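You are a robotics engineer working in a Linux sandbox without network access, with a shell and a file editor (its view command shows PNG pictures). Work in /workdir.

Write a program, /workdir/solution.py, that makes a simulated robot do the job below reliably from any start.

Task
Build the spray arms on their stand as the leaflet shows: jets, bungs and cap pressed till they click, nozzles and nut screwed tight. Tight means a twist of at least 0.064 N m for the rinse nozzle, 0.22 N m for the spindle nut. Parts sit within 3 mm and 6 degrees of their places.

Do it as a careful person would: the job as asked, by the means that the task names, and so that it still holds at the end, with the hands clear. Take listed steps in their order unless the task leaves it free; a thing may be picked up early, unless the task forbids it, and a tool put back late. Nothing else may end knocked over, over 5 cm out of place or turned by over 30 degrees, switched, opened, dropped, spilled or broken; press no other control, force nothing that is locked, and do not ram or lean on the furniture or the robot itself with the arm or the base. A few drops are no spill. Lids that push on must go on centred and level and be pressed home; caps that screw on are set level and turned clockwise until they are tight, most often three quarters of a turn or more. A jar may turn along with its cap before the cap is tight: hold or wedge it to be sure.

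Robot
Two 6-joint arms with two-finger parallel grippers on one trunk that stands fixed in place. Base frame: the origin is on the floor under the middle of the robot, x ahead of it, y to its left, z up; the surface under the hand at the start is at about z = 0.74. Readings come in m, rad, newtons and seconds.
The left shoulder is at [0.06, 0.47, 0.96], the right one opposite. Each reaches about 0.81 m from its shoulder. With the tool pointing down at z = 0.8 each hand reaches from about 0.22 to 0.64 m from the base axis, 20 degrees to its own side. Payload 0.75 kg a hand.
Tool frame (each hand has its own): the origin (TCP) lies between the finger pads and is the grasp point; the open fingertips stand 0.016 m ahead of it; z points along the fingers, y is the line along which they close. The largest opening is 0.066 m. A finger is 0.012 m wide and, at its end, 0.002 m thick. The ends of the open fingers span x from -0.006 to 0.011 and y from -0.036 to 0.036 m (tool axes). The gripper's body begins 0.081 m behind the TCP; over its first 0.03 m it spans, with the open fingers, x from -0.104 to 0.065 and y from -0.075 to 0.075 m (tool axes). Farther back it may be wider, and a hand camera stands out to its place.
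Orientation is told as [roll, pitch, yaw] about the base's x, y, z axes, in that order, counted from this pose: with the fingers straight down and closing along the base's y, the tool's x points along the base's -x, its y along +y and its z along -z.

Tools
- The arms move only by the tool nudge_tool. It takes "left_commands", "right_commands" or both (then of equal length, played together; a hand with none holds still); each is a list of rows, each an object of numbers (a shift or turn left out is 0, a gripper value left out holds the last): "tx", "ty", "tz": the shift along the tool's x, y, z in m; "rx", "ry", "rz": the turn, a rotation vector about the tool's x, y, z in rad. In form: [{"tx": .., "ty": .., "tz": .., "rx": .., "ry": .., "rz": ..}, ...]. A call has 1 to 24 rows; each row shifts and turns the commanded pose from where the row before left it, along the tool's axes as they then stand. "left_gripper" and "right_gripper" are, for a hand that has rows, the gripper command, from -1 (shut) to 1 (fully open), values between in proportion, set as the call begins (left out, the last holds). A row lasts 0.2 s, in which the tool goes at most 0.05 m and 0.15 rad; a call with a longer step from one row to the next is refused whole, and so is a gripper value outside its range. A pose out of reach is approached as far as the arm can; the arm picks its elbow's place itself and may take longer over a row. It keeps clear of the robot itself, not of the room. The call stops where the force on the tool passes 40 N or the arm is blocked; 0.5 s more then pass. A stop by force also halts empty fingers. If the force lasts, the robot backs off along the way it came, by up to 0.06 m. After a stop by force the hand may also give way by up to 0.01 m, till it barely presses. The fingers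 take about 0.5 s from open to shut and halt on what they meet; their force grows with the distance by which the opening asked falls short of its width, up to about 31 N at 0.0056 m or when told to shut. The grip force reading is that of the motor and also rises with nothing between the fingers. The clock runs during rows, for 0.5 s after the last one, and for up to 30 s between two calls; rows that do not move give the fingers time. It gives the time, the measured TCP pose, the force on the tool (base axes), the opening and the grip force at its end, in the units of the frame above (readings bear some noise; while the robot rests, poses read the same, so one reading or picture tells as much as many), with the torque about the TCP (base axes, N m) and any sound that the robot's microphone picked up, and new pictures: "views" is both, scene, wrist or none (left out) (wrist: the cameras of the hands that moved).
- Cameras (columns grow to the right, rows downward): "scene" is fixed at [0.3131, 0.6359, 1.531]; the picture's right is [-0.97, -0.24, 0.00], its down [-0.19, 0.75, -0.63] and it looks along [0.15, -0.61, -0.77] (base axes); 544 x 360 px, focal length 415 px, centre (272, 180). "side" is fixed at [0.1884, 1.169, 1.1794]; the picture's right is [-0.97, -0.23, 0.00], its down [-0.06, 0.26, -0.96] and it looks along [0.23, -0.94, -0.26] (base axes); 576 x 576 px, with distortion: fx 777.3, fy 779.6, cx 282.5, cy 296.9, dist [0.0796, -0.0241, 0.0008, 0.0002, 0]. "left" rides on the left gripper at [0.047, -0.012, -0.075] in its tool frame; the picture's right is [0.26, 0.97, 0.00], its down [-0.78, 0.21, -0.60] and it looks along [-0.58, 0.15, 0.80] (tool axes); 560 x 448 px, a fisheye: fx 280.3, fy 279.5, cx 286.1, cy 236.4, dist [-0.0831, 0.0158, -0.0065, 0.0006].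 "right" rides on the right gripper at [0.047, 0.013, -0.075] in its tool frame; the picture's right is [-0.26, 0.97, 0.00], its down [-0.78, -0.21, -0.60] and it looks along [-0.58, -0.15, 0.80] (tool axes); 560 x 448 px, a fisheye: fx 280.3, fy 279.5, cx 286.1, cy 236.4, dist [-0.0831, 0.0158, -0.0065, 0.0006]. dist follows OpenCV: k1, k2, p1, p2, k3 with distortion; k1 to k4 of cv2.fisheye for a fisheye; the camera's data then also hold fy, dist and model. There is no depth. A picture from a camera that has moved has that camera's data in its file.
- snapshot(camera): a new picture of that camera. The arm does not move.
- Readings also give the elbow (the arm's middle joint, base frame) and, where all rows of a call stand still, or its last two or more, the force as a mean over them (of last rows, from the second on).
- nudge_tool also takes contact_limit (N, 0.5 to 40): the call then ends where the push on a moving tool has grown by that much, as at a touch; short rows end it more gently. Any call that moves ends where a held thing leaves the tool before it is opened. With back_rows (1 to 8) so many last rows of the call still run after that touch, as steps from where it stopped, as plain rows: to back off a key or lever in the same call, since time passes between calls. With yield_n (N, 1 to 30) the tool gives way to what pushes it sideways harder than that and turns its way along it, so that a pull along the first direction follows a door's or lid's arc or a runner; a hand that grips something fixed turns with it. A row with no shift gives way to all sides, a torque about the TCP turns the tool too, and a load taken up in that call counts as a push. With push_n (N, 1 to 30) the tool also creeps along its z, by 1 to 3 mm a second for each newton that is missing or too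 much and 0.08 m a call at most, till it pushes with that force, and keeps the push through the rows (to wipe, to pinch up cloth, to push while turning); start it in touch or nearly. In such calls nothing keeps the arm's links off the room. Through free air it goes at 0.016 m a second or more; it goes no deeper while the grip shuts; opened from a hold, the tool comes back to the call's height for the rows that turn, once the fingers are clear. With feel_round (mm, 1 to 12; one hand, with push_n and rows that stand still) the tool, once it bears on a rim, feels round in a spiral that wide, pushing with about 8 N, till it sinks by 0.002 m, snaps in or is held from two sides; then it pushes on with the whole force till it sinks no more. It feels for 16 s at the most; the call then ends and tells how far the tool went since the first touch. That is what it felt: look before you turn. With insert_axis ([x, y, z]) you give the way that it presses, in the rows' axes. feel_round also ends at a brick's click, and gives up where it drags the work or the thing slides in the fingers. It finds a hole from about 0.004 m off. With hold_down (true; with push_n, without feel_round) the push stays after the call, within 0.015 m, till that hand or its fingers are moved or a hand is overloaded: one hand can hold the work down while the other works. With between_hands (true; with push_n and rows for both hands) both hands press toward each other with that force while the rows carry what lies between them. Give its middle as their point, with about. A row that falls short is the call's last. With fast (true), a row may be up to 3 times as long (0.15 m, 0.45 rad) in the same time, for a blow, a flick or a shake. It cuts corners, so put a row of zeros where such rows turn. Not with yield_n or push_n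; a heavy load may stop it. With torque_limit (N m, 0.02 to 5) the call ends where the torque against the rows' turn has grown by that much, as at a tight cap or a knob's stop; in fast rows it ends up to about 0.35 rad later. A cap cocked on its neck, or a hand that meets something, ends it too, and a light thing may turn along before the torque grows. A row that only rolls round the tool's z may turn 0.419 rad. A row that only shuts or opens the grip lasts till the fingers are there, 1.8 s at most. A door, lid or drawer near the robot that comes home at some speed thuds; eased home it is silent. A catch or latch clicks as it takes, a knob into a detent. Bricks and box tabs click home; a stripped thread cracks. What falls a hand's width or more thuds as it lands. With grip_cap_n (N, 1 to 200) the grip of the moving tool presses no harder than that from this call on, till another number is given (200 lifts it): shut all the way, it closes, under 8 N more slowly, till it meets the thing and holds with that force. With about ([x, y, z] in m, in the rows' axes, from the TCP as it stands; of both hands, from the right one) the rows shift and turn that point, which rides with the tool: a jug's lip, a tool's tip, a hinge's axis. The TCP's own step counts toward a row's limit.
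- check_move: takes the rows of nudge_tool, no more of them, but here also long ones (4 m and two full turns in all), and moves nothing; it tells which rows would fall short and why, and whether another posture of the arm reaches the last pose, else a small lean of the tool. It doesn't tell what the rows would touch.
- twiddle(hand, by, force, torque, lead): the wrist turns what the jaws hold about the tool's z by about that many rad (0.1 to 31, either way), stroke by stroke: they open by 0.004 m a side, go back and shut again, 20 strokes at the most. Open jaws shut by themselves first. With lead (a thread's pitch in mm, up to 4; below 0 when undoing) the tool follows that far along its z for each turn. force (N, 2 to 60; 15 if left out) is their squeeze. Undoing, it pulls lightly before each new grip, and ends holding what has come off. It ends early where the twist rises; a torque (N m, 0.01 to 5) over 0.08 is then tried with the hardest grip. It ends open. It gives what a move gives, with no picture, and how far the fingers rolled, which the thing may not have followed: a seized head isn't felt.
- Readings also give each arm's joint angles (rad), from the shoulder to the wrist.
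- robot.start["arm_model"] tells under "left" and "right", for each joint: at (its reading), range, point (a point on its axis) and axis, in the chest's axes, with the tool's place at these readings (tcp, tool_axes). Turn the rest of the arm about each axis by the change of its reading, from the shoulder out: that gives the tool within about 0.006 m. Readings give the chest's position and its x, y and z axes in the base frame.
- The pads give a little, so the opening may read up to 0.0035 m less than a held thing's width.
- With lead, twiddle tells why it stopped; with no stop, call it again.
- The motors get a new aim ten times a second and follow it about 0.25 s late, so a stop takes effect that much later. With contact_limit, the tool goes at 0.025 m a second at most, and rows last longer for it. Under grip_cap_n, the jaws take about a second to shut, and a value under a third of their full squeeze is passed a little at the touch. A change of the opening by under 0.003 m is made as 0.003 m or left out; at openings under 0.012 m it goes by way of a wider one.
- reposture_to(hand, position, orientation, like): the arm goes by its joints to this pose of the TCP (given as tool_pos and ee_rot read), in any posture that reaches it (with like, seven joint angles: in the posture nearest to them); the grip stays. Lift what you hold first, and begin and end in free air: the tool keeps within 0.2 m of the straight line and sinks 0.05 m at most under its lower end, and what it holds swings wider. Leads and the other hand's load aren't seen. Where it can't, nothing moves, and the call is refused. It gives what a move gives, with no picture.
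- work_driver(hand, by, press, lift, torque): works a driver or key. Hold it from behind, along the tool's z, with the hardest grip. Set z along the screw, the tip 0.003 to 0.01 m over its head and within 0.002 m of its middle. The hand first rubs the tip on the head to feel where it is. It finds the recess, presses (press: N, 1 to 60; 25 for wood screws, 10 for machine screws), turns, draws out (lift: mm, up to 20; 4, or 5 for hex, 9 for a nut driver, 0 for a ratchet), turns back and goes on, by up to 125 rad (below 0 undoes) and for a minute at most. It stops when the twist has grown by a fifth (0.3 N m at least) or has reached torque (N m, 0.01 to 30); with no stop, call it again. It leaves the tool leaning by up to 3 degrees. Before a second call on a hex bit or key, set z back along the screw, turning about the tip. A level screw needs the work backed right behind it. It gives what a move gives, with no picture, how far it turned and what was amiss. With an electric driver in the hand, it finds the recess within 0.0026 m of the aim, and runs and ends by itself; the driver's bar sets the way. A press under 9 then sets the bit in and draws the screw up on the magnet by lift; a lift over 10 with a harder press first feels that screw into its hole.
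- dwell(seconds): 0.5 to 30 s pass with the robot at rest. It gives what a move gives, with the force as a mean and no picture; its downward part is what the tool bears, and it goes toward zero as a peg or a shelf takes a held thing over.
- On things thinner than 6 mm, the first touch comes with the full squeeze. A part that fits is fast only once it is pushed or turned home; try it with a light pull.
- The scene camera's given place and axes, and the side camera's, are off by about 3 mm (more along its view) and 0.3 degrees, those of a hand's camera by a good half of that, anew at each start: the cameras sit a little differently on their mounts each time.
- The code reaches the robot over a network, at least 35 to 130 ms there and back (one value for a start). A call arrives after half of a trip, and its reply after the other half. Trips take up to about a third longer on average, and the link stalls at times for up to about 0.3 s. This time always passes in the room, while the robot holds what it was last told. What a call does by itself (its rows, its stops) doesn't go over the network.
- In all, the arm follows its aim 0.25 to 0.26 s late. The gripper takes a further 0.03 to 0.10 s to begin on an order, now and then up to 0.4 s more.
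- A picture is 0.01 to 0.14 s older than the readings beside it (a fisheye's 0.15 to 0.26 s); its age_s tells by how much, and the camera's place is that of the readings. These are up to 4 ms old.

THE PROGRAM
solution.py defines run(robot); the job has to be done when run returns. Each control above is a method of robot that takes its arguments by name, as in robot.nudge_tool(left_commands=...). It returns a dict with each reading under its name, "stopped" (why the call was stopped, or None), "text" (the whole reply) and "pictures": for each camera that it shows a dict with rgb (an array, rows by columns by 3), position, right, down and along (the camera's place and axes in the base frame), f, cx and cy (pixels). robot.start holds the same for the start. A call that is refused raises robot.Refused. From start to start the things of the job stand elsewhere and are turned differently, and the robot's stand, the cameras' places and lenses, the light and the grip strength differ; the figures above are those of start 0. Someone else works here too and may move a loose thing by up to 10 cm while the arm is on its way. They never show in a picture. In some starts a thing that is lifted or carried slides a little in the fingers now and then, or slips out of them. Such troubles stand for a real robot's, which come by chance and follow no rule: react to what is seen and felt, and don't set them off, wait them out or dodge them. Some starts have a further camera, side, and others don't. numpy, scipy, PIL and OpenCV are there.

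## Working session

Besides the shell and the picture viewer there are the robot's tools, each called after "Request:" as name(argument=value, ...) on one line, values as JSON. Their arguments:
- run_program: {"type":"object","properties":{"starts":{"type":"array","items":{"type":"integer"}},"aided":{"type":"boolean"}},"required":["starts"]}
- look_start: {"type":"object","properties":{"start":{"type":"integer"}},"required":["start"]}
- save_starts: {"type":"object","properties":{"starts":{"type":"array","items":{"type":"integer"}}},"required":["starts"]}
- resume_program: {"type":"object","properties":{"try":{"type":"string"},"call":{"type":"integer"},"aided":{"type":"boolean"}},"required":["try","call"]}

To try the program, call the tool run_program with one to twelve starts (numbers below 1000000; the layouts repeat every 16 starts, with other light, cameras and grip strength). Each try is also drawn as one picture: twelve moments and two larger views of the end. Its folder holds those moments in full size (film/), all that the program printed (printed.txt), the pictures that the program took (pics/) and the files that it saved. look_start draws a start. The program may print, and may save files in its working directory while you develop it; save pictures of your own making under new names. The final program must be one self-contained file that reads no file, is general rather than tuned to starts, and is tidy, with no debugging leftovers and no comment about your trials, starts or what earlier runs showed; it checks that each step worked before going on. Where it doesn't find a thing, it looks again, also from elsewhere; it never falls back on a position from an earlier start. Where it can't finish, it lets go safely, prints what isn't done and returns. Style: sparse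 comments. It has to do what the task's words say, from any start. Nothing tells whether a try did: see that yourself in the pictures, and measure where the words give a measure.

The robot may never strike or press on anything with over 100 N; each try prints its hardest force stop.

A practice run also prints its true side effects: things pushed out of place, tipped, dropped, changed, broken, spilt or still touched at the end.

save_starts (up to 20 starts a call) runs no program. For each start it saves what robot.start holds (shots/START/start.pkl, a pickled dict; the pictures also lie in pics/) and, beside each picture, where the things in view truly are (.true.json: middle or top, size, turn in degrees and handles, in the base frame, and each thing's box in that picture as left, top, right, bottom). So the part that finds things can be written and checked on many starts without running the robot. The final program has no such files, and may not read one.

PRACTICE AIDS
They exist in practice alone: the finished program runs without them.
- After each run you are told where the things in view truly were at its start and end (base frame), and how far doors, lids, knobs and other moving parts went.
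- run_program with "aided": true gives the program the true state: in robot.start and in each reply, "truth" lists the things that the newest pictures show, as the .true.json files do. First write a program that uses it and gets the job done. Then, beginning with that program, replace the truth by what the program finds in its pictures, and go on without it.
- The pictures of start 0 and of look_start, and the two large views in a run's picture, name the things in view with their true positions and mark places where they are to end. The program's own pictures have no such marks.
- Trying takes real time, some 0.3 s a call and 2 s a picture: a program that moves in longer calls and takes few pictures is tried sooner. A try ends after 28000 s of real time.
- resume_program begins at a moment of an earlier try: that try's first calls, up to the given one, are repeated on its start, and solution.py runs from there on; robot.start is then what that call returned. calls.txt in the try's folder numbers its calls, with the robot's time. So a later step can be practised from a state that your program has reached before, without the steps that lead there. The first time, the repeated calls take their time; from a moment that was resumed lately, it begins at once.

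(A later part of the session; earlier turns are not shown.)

View /workdir/runs/026_start10/film.png

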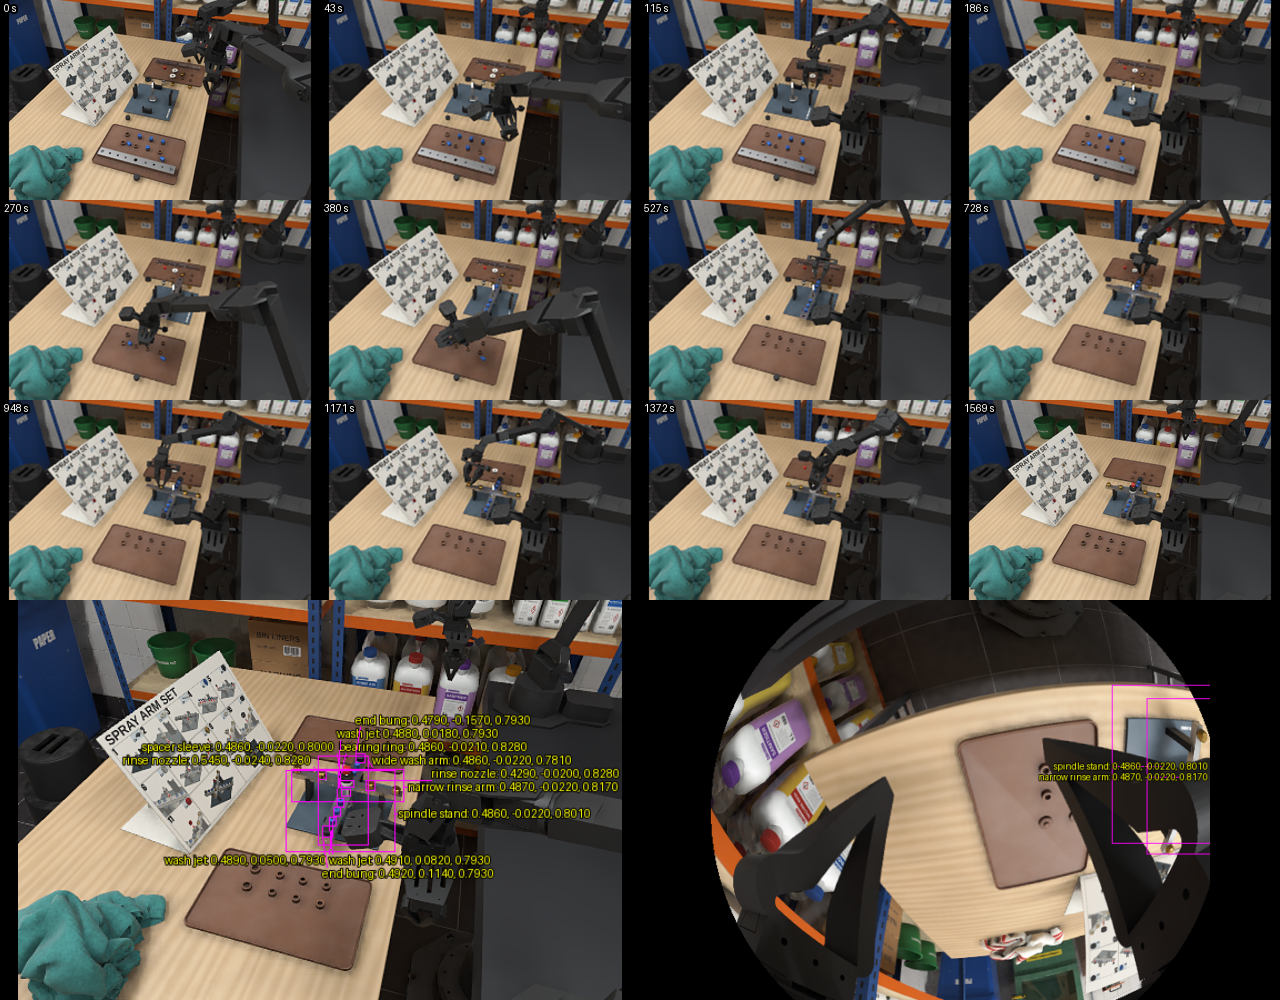

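```bash
cd /workdir && grep -n "^screw\|=> filled\|^---" runs/026_start10/log.txt | cut -c1-130 | awk 'NR>26' | grep -v "^[0-9]*:---" | head -40; n=$(grep -n "^screw" runs/026_start10/log.txt | head -1 | cut -d: -f1); sed -n "$n,+62p" runs/026_start10/log.txt | cut -c1-120 | grep -v "grip 30"
```

```text
330:    => filled True done True proud 0.0 [([479.0, -157.0, 793.0], 3, -151.0)]
348:    => filled True done True proud 0.0 [([486.0, -22.0, 800.0], 0, 143.0)]
366:    => filled True done True proud 0.0 [([486.0, -22.0, 817.0], 0, 178.0)]
384:    => filled True done False proud 3.0 [([428.0, -19.0, 830.0], 0, -45.0)]
386:screw goal nozzle x58 z6  @338 742s
418:    => filled True done True proud 0.0 [([427.0, -20.0, 828.0], 0, -24.0)]
436:    => filled True done False proud 1.5 []
438:screw goal nozzle x118 z6  @383 830s
459:    => filled True done True proud 0.0 []
477:    => filled True done False proud 2.7 [([544.0, -24.0, 830.0], 0, 9.0)]
479:screw goal nozzle x-58 z6  @418 908s
507:    => filled True done False proud 1.8 [([544.0, -25.0, 829.0], 0, 54.0)]
509:screw goal nozzle x-58 z6  @448 956s
534:    => filled True done True proud 0.0 [([544.0, -24.0, 828.0], 0, -172.0)]
566:    => filled True done False proud 3.1 []
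568:screw goal nozzle x-118 z6  @510 1084s
591:    => filled True done False proud 2.7 []
593:screw goal nozzle x-118 z6  @535 1120s
616:    => filled True done False proud 2.4 []
618:screw goal nozzle x-118 z6  @562 1157s
641:    => filled True done False proud 1.9 []
643:screw goal nozzle x-118 z6  @588 1194s
666:    => filled True done True proud 0.0 []
684:    => filled True done True proud 0.0 [([486.0, -21.0, 768.0], 0, 87.0), ([486.0, -21.0, 828.0], 0, 47.0)]
702:    => filled True done False proud 8.3 []
704:screw goal nut x0 z92  @647 1287s
814:    => filled True done True proud 0.0 []
847:    => filled True done False proud 0.4 []
860:    => filled True done True proud 0.0 []
screw goal nozzle x58 z6  @338 742s
  best_stroke  [L,R] nozzle(429,-23,829 t0 h177 tr1) R  @338 742s
    -> [R,0,3.67,-1.92]
  fit#103 fit_stand 0.89 898 [ 0.4 -0.2  1.1 -4.5 -3.4 -0.1  0.2  0.5  0.4] [ 0.5  0.2 -0.4 -4.   0.  -0.2 -0.7 -6.2]
  settle [1.1 0.9 2.1] -> [2.1 1.2 0.3] 2
  grip 12.0 w17.3 g32 F[3. 3. 0.]
  twist 0.084 w17.3 g32 F[-3. -4.  2.] [-1.4  1.4 -0.5]
  twist 0.085 w17.3 g33 F[ 8. 10.  0.] [ 2.4 -0.1 -0.7]
  twist 0.101 w17.3 g32 F[ 3.  2. -1.] [ 1.7 -2.5 -1.1]
  settle [ 1.  -0.2  1. ] -> [ 1.  -0.2  1. ] 0
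  grip 12.0 w17.3 g32 F[4. 5. 0.]
  twist 0.054 w17.3 g31 F[0. 2. 8.] [ 0.2  0.5 -1. ]
  twist 0.042 w17.3 g32 F[-4. -5.  2.] [ 0.5  0.1 -1.1]
  twist 0.028 w17.3 g32 F[-4. -4.  2.] [ 0.5 -0.6 -1.1]
  twist 0.070 w17.3 g32 F[ 1.  1. -0.] [ 0.7 -1.  -1.3]
  twist 0.043 w17.3 g32 F[6. 6. 1.] [ 0.3 -1.4 -1.5]
  twist 0.141 w17.3 g32 F[ 1.  2. -0.] [-0.3 -1.2 -1.6]
  settle [ 1.7 -0.1  0.6] -> [0.3 0.3 0.7] 1
  grip 12.0 w17.3 g32 F[0. 2. 2.]
  twist 0.050 w17.3 g32 F[-3. -4.  3.] [ 0.5 -0.9 -1.1]
  twist 0.121 w17.3 g32 F[-3. -4.  2.] [ 0.4 -0.7 -1.2]
  settle [ 1.  -0.5  0.9] -> [ 1.  -0.5  0.9] 0
  grip 12.0 w17.3 g32 F[ 4.  6. -1.]
  twist 0.077 w17.3 g32 F[-2. -4.  3.] [-0.2 -0.7 -1.1]
  twist 0.110 w17.3 g32 F[-3. -5.  2.] [ 0.  -0.4 -1. ]
  examine R goal nozzle x58 z6  @369 798s
    fit#104 fit_stand 0.87 731 [-0.  -0.2  1.4 -5.4  0.3  0.8  0.2 -0.  -1.7] [ 0.3  0.3 -0.6 -3.2  0.3  0.9 -0.7  2.8]
    fit#105 examine 0.95 80 [ 0.   0.   0.3 -4.3 -0.5 -0. ] 
    => filled True done True proud 0.0 [([427.0, -20.0, 828.0], 0, -24.0)]
--- s024 call 370 t 801 cpu 100
pick R nozzle(515,-159,750 t0 h0 tr1) 0  @370 801s
  fit#106 pick 0.89 63 [-1.2 -0.6 -0.8  1.7 -8.5  0. ] 
  settle [ 0.2 -0.4 -0.3] -> [ 0.2 -0.4 -0.3] 0
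  grip 12.0 w17.3 g31 F[-2.  0.  0.]
  fit#107 check_held 0.92 46 [ -2.4  -0.1  -4.3   3.  -18.    0. ] 
  -> True [516,-160,792 y-0 t0] cost 0.2
place R goal nozzle x118 z6  @375 818s
  fit#108 check_held 0.92 46 [ 0.1 -0.  -0.1  1.3  4.3  0.1] 
  fit#109 fit_stand 0.86 447 [-0.3  0.6  0.6 -3.9  1.9  1.  -0.5 -0.4  0.8] [ 0.2  0.1 -1.3 -0.4  0.5  0.5 -0.5  3. ]
  insert R goal nozzle x118 z6 [369,-20,815 y-183 t0] False  @376 821s
    settle [1.7 1.  2.9] -> [-0.3 -0.1  0.2] 2
    -> True [ 0.2 -0.6  2.7] [369,-20,841 y-3 t-1] w17.3 g32 F[-5. -4.  2.]
  grip 26.8 w26.5 g0 F[-2. -4.  0.]
  examine R goal nozzle x118 z6  @382 828s
    fit#110 fit_stand 0.84 918 [-0.3  0.3 -1.  -5.2 -1.1  0.8 -0.3 -0.3  0.8] [ 0.4  0.4 -1.  -3.7  0.   0.1 -0.2 -2.1]
    fit#111 examine 0.85 71 [ 0.1  0.3 -1.3 -3.4  2.1  0. ] 
    => filled True done False proud 1.5 []
--- s025 call 383 t 830 cpu 104
screw goal nozzle x118 z6  @383 830s
  best_stroke  [L,R] nozzle(369,-20,828 t0 h177 tr1) R  @383 830s
    -> [R,0,3.84,-1.75]
  fit#112 fit_stand 0.87 634 [ 0.6 -0.2  1.1 -6.1 -3.6 -0.5  0.2  0.6  1.1] [ 0.3  0.3 -0.3 -0.2 -0.5  0.2  1.  -2.8]
  settle [-0.2  0.4 -0.3] -> [-0.2  0.4 -0.3] 0
  grip 12.0 w17.3 g32 F[1. 0. 5.]
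  twist 0.063 w17.3 g32 F[ 1. -0.  3.] [ 0.  -0.3 -0.2]
  twist 0.074 w17.3 g32 F[ 0. -0.  3.] [-0.  -0.6 -0.3]
  twist 0.083 w17.3 g32 F[ 2.  4. -0.] [-0.5 -0.3 -0.8]
  twist 0.149 w17.3 g32 F[ 3.  4. -0.] [-0.3 -0.3 -0.7]
```

```bash
cd /workdir && grep -v "fit#\|settle\|^---" runs/026_start0/log.txt | cut -c1-150 | sed -n '3,22p;62,135p'
```

```text
  wide arm(441,294,752 t0 h0 tr1) narrow arm(438,-385,750 t0 h0 tr1) jet(328,220,750 t90 h59 tr1) jet(396,251,750 t90 h6 tr1) jet(445,226,750 t90 h19 
haul   @26 91s
  best_haul  [L,R] -1.58  @26 91s
    -> [R,[368,-38,807 y90 t0],[248,10,807 y82 t0]]
  grip 0.0 w11.8 g31 F[0. 1. 7.]
  pull R [-120.   48.    0.] [   0.     0.  -130.6]  @29 128s
    lead [-1.8  0.4 -0.1] w12.2 g31 F[17.  5. -4.]
    lead [-8.8  3.1  0.2] w12.2 g31 F[16.  0. -6.]
    lead [-9.1  3.3  0.1] w12.2 g31 F[18. -3.  3.]
    heard None stopped stopped in row 3 (right hand): the arm was blocked; the commanded pose is now the measured one @33
    !! Trouble the right arm was stopped: stopped in row 3 (right hand): the arm was blocked; the commanded pose is now the measured one
recover   @33 134s
  grip 21.3 w22.0 g0 F[-0. -0. -1.]
haul   @36 137s
  best_haul  [L,R] -1.63  @36 137s
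    -> [R,[338,-29,807 y86 t0],[254,19,807 y79 t0]]
  grip 0.0 w11.8 g31 F[-0.  2.  6.]
  pull R [-84.  48.   0.] [   0.     0.  -122.9]  @39 142s
    lead [-1.1  1.3 -0.1] w11.8 g31 F[14. -5.  2.]
    lead [-7.5  4.9  0.2] w12.2 g30 F[ 13. -10.   8.]
  examine L goal jet x-104 z10  @106 253s
    => filled True done True proud 0.0 [([367.0, 98.0, 793.0], 0, 78.0)]
pick L jet(367,182,755 t0 h0 tr1) 0  @107 255s
  grip 8.0 w13.7 g31 F[-2.  1.  1.]
  -> True [368,179,800 y-70 t0] cost 0.1
place L goal jet x-72 z10  @112 265s
  insert L goal jet x-72 z10 [356,69,781 y-101 t0] False  @113 268s
    -> True [ 0.3 -0.8  0.9] [357,65,809 y-61 t0] w13.7 g30 F[-3.  5.  3.]
  heard snap stopped None @120
  lead [ 0.9 -0.3 -1.5] w13.7 g31 F[-1.  3. 20.]
  lead [0.2 0.1 0.3] w13.7 g31 F[-4.  4.  4.]
  grip 23.2 w23.6 g0 F[ 1. -0.  1.]
  examine L goal jet x-72 z10  @123 278s
    => filled True done True proud 0.0 [([361.0, 66.0, 793.0], 0, 100.0)]
pick L jet(467,182,755 t0 h-0 tr1) 0  @124 281s
  grip 8.0 w13.3 g30 F[-0.  1.  0.]
  -> True [468,181,801 y-40 t0] cost 0.1
place L goal jet x-40 z10  @132 294s
  insert L goal jet x-40 z10 [350,37,781 y-101 t0] False  @133 298s
    -> True [-0.3 -0.7  1.1] [349,33,809 y-90 t0] w13.3 g31 F[-4.  4.  1.]
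  lead [ 0.  -0.2 -0.9] w13.3 g31 F[ 1. -2. 15.]
  heard snap stopped None @141
  lead [ 0.1  0.1 -1.2] w13.7 g31 F[ 2. -2. 22.]
  lead [-0.2  0.3  0.3] w13.7 g31 F[-1.  3.  1.]
  grip 23.2 w23.6 g0 F[-1.  2.  1.]
  examine L goal jet x-40 z10  @144 309s
    => filled True done True proud 0.0 [([354.0, 35.0, 793.0], 0, 38.0)]
pick L jet(328,220,750 t90 h59 tr1) 63  @145 312s
  grip 8.0 w13.7 g19 F[-1.  0.  0.]
  -> True [334,229,789 y-123 t45] cost 1.9
place L goal jet x72 z10  @150 323s
  text left hand out of reach, approached as far as the arm can: row 12 (row 12: the arm would meet the robot's body; short by 0.005 m and 0.0 rad)
  insert L goal jet x72 z10 [328,-73,781 y-101 t0] False  @152 332s
    text left hand out of reach, approached as far as the arm can: row 1 (row 1: the arm would meet the robot's body; short by 0.009 m and 0.017 rad)
    text left hand out of reach, approached as far as the arm can: row 1 (row 1: the arm would meet the robot's body; short by 0.01 m and 0.017 rad)
    text left hand out of reach, approached as far as the arm can: row 1 (row 1: the arm would meet the robot's body; short by 0.009 m and 0.017 rad)
    text left hand out of reach, approached as far as the arm can: row 1 (row 1: the arm would meet the robot's body; short by 0.01 m and 0.017 rad)
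    text left hand out of reach, approached as far as the arm can: row 1 (row 1: the arm would meet the robot's body; short by 0.009 m and 0.017 rad)
    -> False [ 2.7  4.  72.3] [321,-73,875 y-191 t-45] w13.7 g19 F[ 2. -6. -2.]
  insert L goal jet x72 z10 [328,-73,781 y-101 t0] True  @160 341s
    !! Refused row 1 steps farther than a row can; nothing moved
recover   @162 346s
  set_down L [78]  @164 349s
    text left hand out of reach, approached as far as the arm can: row 18 (row 18: the arm would meet the robot's body; short by 0.003 m and 0.0 rad)
    text left hand out of reach, approached as far as the arm can: row 5 (row 5: the arm would meet the robot's body; short by 0.006 m and 0.0 rad)
    text left hand out of reach, approached as far as the arm can: row 1 (row 1: the arm would meet the robot's body; short by 0.038 m and 0.07 rad)
    text left hand out of reach, approached as far as the arm can: row 1 (row 1: the arm would meet the robot's body; short by 0.039 m and 0.07 rad)
    grip 23.2 w23.9 g0 F[-0.  1.  0.]
    heard thud, thud, thud, thud stopped None @171
inspect jet(288,76,754 t90 h180 tr0)  @171 367s
  -> [spacer(364,-333,752 t0 h-0 tr1)] lost
pick L jet(396,251,750 t90 h6 tr1) 61  @173 377s
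  !! Refused row 1 steps farther than a row can; nothing moved
recover   @177 392s
  grip 32.7 w33.1 g0 F[-3.  1.  1.]
pick L jet(396,251,750 t90 h6 tr1) 61  @180 395s
  grip 8.0 w13.7 g21 F[ 1.  2. 14.]
  -> True [403,251,787 y-175 t35] cost 1.7
place L goal jet x40 z10  @188 405s
  text left hand out of reach, approached as far as the arm can: row 5 (row 5: the arm would meet the robot's body; short by 0.022 m and 0.0 rad)
  insert L goal jet x40 z10 [334,-42,780 y-101 t0] False  @190 413s
    text left hand out of reach, approached as far as the arm can: row 10 (row 10: the arm would meet the robot's body; short by 0.003 m and 0.0 rad)
    text left hand out of reach, approached as far as the arm can: row 1 (row 1: the arm would meet the robot's body; short by 0.04 m and 0.052 rad)
    text left hand out of reach, approached as far as the arm can: row 1 (row 1: the arm would meet the robot's body; short by 0.038 m and 0.052 rad)
    text left hand out of reach, approached as far as the arm can: row 1 (row 1: the arm would meet the robot's body; short by 0.04 m and 0.052 rad)
    text left hand out of reach, approached as far as the arm can: row 1 (row 1: the arm would meet the robot's body; short by 0.04 m and 0.052 rad)
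    text left hand out of reach, approached as far as the arm can: row 1 (row 1: the arm would meet the robot's body; short by 0.023 m and 0.035 rad)
    -> False [  2.9  -7.5 289.3] [312,-36,1089 y-183 t-56] w13.7 g20 F[-2. -1.  1.]
  insert L goal jet x40 z10 [335,-42,782 y-101 t0] True  @198 427s
    text left hand out of reach, approached as far as the arm can: row 6 (row 6: the arm is stretched; short by 0.008 m and 0.0 rad)
    !! Refused row 1 steps farther than a row can; nothing moved
recover   @203 441s
  set_down L [78]  @205 443s
    grip 23.2 w23.6 g0 F[ 0. -1.  4.]
```

```bash
cd /workdir && ls && wc -l src/*.py && cat src/a_base.py src/e_arm.py
```

```text
build.py
c1.py
c2.py
c3.py
c4.py
cal1.py
cal2.py
cal3.py
cal4.py
cal5.py
cal6.py
cal7.py
cal8.py
calib0.pkl
calib13.pkl
calib9.pkl
dev.py
exp
feas.py
fing.pkl
fing.py
fing2.py
fing3.py
geo.py
kin.py
mont.py
old
p1.py
pics
plot.py
poses.pkl
runs
shots
solution.py
src
start0
t1.py
t10.py
t11.py
t12.py
t13.py
t2.py
t3.py
t4.py
t5.py
t6.py
t7.py
t8.py
t9.py
tr.py
und.py
v
vis0.py
zoom.py
  116 src/a_base.py
   85 src/b_shape.py
  205 src/c_eye.py
   48 src/d_chain.py
  179 src/e_arm.py
  193 src/f_models.py
   83 src/g_cal.py
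  182 src/h_look.py
  222 src/i_world.py
  227 src/j_plan.py
  472 src/k_job.py
 2012 total
"""Builds the spray arm set on its stand, in the order of the leaflet."""
import contextlib
import itertools

import cv2
import numpy as np
from scipy import ndimage
from scipy.optimize import linear_sum_assignment
from scipy.spatial.transform import Rotation

MM = 1e-3
DEG = np.pi / 180
TABLE = 0.74
EX, EY, EZ = np.eye(3)
DOWN = np.diag([-1.0, 1.0, -1.0])
norm = np.linalg.norm
cv2.setNumThreads(1)


class Trouble(Exception):
    """A step did not work out."""


def unit(v):
    return v / (norm(v, axis=-1, keepdims=True) + 1e-12)


def turn(v):
    return cv2.Rodrigues(np.asarray(v, float))[0]


def turn_of(R):
    return Rotation.from_matrix(R).as_rotvec()


def spin(axis, angle):
    """Turns about a coordinate axis, for one angle or an array of them."""
    i, j = (axis + 1) % 3, (axis + 2) % 3
    R = np.zeros(np.shape(angle) + (3, 3))
    R[..., axis, axis] = 1
    R[..., i, i] = R[..., j, j] = np.cos(angle)
    R[..., j, i] = np.sin(angle)
    R[..., i, j] = -R[..., j, i]
    return R


def nearest_turn(M):
    U, _, V = np.linalg.svd(M)
    return U @ V


def turn_between(a, b):
    c = np.cross(a, b)
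    if norm(c) < 1e-9:
        return np.eye(3) if a @ b > 0 else turn(np.pi * unit(np.cross(a, [0.6, 0.8, 0.01])))
    return turn(unit(c) * np.arctan2(norm(c), a @ b))


def frame(p=(0, 0, 0), R=np.eye(3)):
    T = np.zeros(np.broadcast_shapes(np.shape(p)[:-1], R.shape[:-2]) + (4, 4))
    T[..., :3, :3], T[..., :3, 3], T[..., 3, 3] = R, p, 1
    return T


def flat(x, y, z, yaw):
    return frame((x, y, z), spin(2, yaw))


def inv(T):
    return frame(-T[:3, :3].T @ T[:3, 3], T[:3, :3].T)


def apply(T, P):
    return np.asarray(P) @ T[:3, :3].T + T[:3, 3]


def moved(T, d):
    """T shifted by d[:3] and turned by d[3:] about its own origin, in the outer axes."""
    M = T.copy()
    M[:3, 3] += d[:3]
    M[:3, :3] = turn(d[3:]) @ T[:3, :3]
    return M


def raised(T, height):
    return frame(T[..., :3, 3] + EZ * height, T[..., :3, :3])


def gap(A, B):
    return np.r_[A[:3, 3] - B[:3, 3], turn_of(A[:3, :3] @ B[:3, :3].T)]


def heading(v):
    return np.arctan2(v[..., 1], v[..., 0])


def along(a):
    return np.stack([np.cos(a), np.sin(a), np.zeros(np.shape(a))], -1)


def wrap(a, period=2 * np.pi):
    return (a + period / 2) % period - period / 2


def grid(*axes):
    return [a.ravel() for a in np.meshgrid(*axes, indexing="ij")]


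def attitude(yaw, tilt):
    """The tool pointing down and by tilt toward the heading yaw. The fingers close level, across that heading."""
    return spin(2, yaw) @ spin(1, -tilt) @ DOWN


def tool_at(point, R, offset):
    """The tool poses of attitude R that have their point offset at the given point."""
    return frame(point - (R @ np.asarray(offset)[..., None])[..., 0], R)
class Arm:
    """Moves a hand to true poses, allowing for the calibration and for the joints' friction."""

    BAND = np.array([1.9, 2.3, 7.0, 2.5, 3.8, 3.0]) * 1e-3
    SAG = np.array([0, 0.0395, 0.030, 0.06, 0.06, 0])
    STIFFNESS = np.array([68.0, 270.0, 220.0, 60.0, 130.0, 12.0])

    def __init__(self, robot, side):
        self.robot, self.side = robot, side
        self.chain = Chain(robot.start["arm_model"][side], np.array(robot.start["chest position"]))
        self.offsets, self.trim = np.zeros(6), np.eye(4)
        self.take(robot.start)
        picture = robot.start["pictures"][side]
        self.mount = inv(self.reading) @ camera_pose(picture)
        self.aim, self.bias, self.lean = self.q.copy(), np.zeros(6), np.zeros(6)
        self.weight, self.sounds, self.gain = 0.0, "", np.ones(3, np.float32)

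    def take(self, reply):
        side, self.reply = self.side, reply
        self.reading = frame(reply[side + "_tool_pos"],
                             Rotation.from_euler("xyz", reply[side + "_ee_rot"]).as_matrix() @ DOWN)
        q = self.chain.from_readings(reply[side + "_joint angles"])
        J = self.chain.jacobian(q)
        noise = np.diag([0.25] * 3 + [1.2] * 3) ** 2
        self.q = q + J.T @ np.linalg.solve(J @ J.T + noise, gap(self.reading, self.chain.pose(q)))
        self.opening = reply[side + "_grip_width"]

    def pose_at(self, q):
        return self.chain.pose(q + self.offsets) @ self.trim

    @property
    def pose(self):
        return self.pose_at(self.q)

    def eye(self):
        eye = Eye(self.reply["pictures"][self.side], self.pose @ self.mount)
        eye.arm, eye.q, eye.opening = self, self.q, self.opening
        eye.mask(self.fingers(self.opening))
        return eye

    def fingers(self, opening):
        return [apply(inv(self.mount), (piece + EY * opening / 2) * (1, side, 1)) for side in (-1, 1) for piece in FINGER]

    def joints(self, T):
        return self.chain.joints(T @ inv(self.trim)) - self.offsets

    def give(self, q, force, point=(0, 0, 0)):
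        """How far the joints' aims have to lead for a point of the tool to push with this force."""
        return force @ self.chain.jacobian(q, apply(self.chain.pose(q), point))[:3] / self.STIFFNESS

    def friction(self, q):
        """The middle and the half width of the band of leads within which the joints stay at rest."""
        T = self.chain.pose(q)
        lead = self.SAG * self.chain.jacobian(q, T[:3, 3] - 0.12 * T[:3, 2])[2]
        if self.weight:
            lead = lead + self.give(q, EZ * self.weight)
        return lead + self.bias, self.BAND + np.abs(lead) * (0, 0.6, 0, 0, 0, 0)

    def lead(self, q):
        return self.friction(q)[0]

    def sync(self):
        """Makes the commanded pose a known one again, without moving."""
        self.aim, self.lean = self.q + self.lead(self.q), np.zeros(6)
        T = self.chain.pose(self.aim)
        self.take(self.robot.reposture_to(
            hand=self.side, position=T[:3, 3].tolist(), like=list(self.reply[self.side + "_joint angles"]),
            orientation=Rotation.from_matrix(T[:3, :3] @ DOWN).as_euler("xyz").tolist()))

    def send(self, aims, opening=None, look=False, **more):
        """Plays the joint aims, one to a row."""
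        if opening is not None:
            more[self.side + "_gripper"] = float(np.clip(opening / (33 * MM) - 1, -1, 1))
        rows, last = [], self.chain.pose(self.aim)
        for q in aims:
            T = self.chain.pose(q)
            step = inv(last) @ T
            rows.append(dict(zip(("tx", "ty", "tz", "rx", "ry", "rz"),
                                 np.r_[step[:3, 3], turn_of(step[:3, :3])].tolist())))
            last = T
        for first in range(0, len(rows), 24):
            views = {"views": "wrist"} if look and first + 24 >= len(rows) else {}
            self.take(self.robot.nudge_tool(**{self.side + "_commands": rows[first:first + 24]}, **more, **views))
            self.sounds += str(self.reply.get("heard") or "")
            if self.reply["stopped"]:
                self.aim, self.lean = self.q + self.lead(self.q), np.zeros(6)
                raise Trouble(f"the {self.side} arm was stopped: {self.reply['stopped']}")
        self.aim = aims[-1]

    def follow(self, path, rest=0, learn=True, push=0.0, **more):
        """Goes through the joint positions. Each aim leads by the dead band on the side that the joint moves to."""
        aims, last, begin = [], self.q, self.q
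        lead, band = self.friction(self.q)
        lean = np.clip((self.aim - self.q - lead) / band, -1, 1)
        for q in path:
            lean = np.clip(lean + (q - last) / 0.0005, -1, 1)
            lead, band = self.friction(q)
            aims.append(q + lead + lean * band + (self.give(q, -EZ * push) if push else 0))
            last = q
        self.send(split(self.chain, self.aim, aims, 2.9 if more.get("fast") else 1) + aims[-1:] * rest, **more)
        self.lean = lean
        if learn:
            ran = (np.abs(lean) == 1) & ((self.q - begin) * lean > 0.002)
            self.bias += np.where(ran, 0.08 * np.clip(path[-1] - self.q, -0.01, 0.01), 0)

    def line(self, goal, speed=0.03, start=None):
        path = [self.q if start is None else start]
        first = self.pose_at(path[0])
        d = gap(goal, first)
        for s in eased(max(norm(d[:3]), 0.25 * norm(d[3:])), speed):
            path.append(path[-1] + wrap(self.joints(moved(first, d * s)) - path[-1]))
        return list(np.clip(path[1:], self.chain.LOW - 0.1, self.chain.HIGH + 0.1))

    def arc(self, goal, speed=0.044, start=None):
        start = self.q if start is None else start
        d = self.joints(goal) - start
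        size = max(norm(goal[:3, 3] - self.pose_at(start)[:3, 3]), 0.33 * np.abs(d[:5]).max(), 0.25 * abs(d[5]))
        return [start + d * s for s in eased(size, speed)]

    def creep(self, point, shift, rows=1, **more):
        """Shifts a point of the tool a little with the three big joints; the wrist, which sticks, stays at rest."""
        J = self.chain.jacobian(self.q + self.offsets, apply(self.pose, point))[:3, :3]
        dq = np.r_[np.linalg.solve(J, shift), 0, 0, 0]
        way = np.sign(dq) * (np.abs(dq) > 0.0005)
        lead, band = self.friction(self.q)
        slack = self.q + lead + way * band - self.aim
        start = self.aim + np.where(way * slack > 0, slack, 0) * np.where(way != self.lean, 1, 0.5)
        self.send([start + dq * np.abs(way) * (k + 1) / rows for k in range(rows)], **more)
        self.lean = np.where(way != 0, way, self.lean)

    def settle(self, point, goal, tolerance=(0.6 * MM, 1.2 * MM), tries=6):
        """Brings a point of the tool to the goal, within a level and an upright tolerance."""
        for k in range(tries + 1):
            miss = goal - apply(self.pose, point)
            if k == tries or (norm(miss[:2]) < tolerance[0] and abs(miss[2]) < tolerance[1]):
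                return miss
            self.creep(point, miss * (0.8, 0.8, 0.8 if abs(miss[2]) > 0.6 * tolerance[1] else 0))

    def lead_to(self, aim, shares):
        self.send(split(self.chain, self.aim, [self.aim + (aim - self.aim) * share for share in shares]))

    def feel_down(self):
        """Feels round for the opening under what is held."""
        with contextlib.suppress(Trouble):
            self.send([self.aim] * 2, push_n=8, feel_round=3, insert_axis=(-self.pose[2, :3]).tolist())
        self.sync()

    def twist(self):
        """The torque with which the wrist turns clockwise."""
        return (self.aim[5] - self.q[5] - self.bias[5] - self.BAND[5]) * self.STIFFNESS[5]

    def grip(self, opening, rest=0, **more):
        self.send([self.aim] * (1 + rest), opening, **more)


def camera_pose(picture):
    return frame(picture["position"], nearest_turn(np.array([picture["right"], picture["down"], picture["along"]]).T))


def eased(length, speed):
    """Shares of a way, one to a row, that slow down toward its end."""
    left, step = [0.0], max(0.2 * speed, min(speed, 1.5 * MM))
    while left[-1] + 1.3 * step < length:
        left.append(left[-1] + step)
        step = min(2.5 * step, speed)
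    return [1 - d / max(length, 1e-9) for d in left[::-1]]


def split(chain, start, aims, scale=1):
    """The aims, with more of them put in where a step is too long for one row."""
    out = []
    for q in aims:
        d = gap(chain.pose(q), chain.pose(start))
        n = int(max(norm(d[:3]) / 0.045, norm(d[3:]) / 0.135, np.abs(q - start).max() / 0.2) / scale) + 1
        out += [start + (q - start) * (k + 1) / n for k in range(n)]
        start = q
    return out
```

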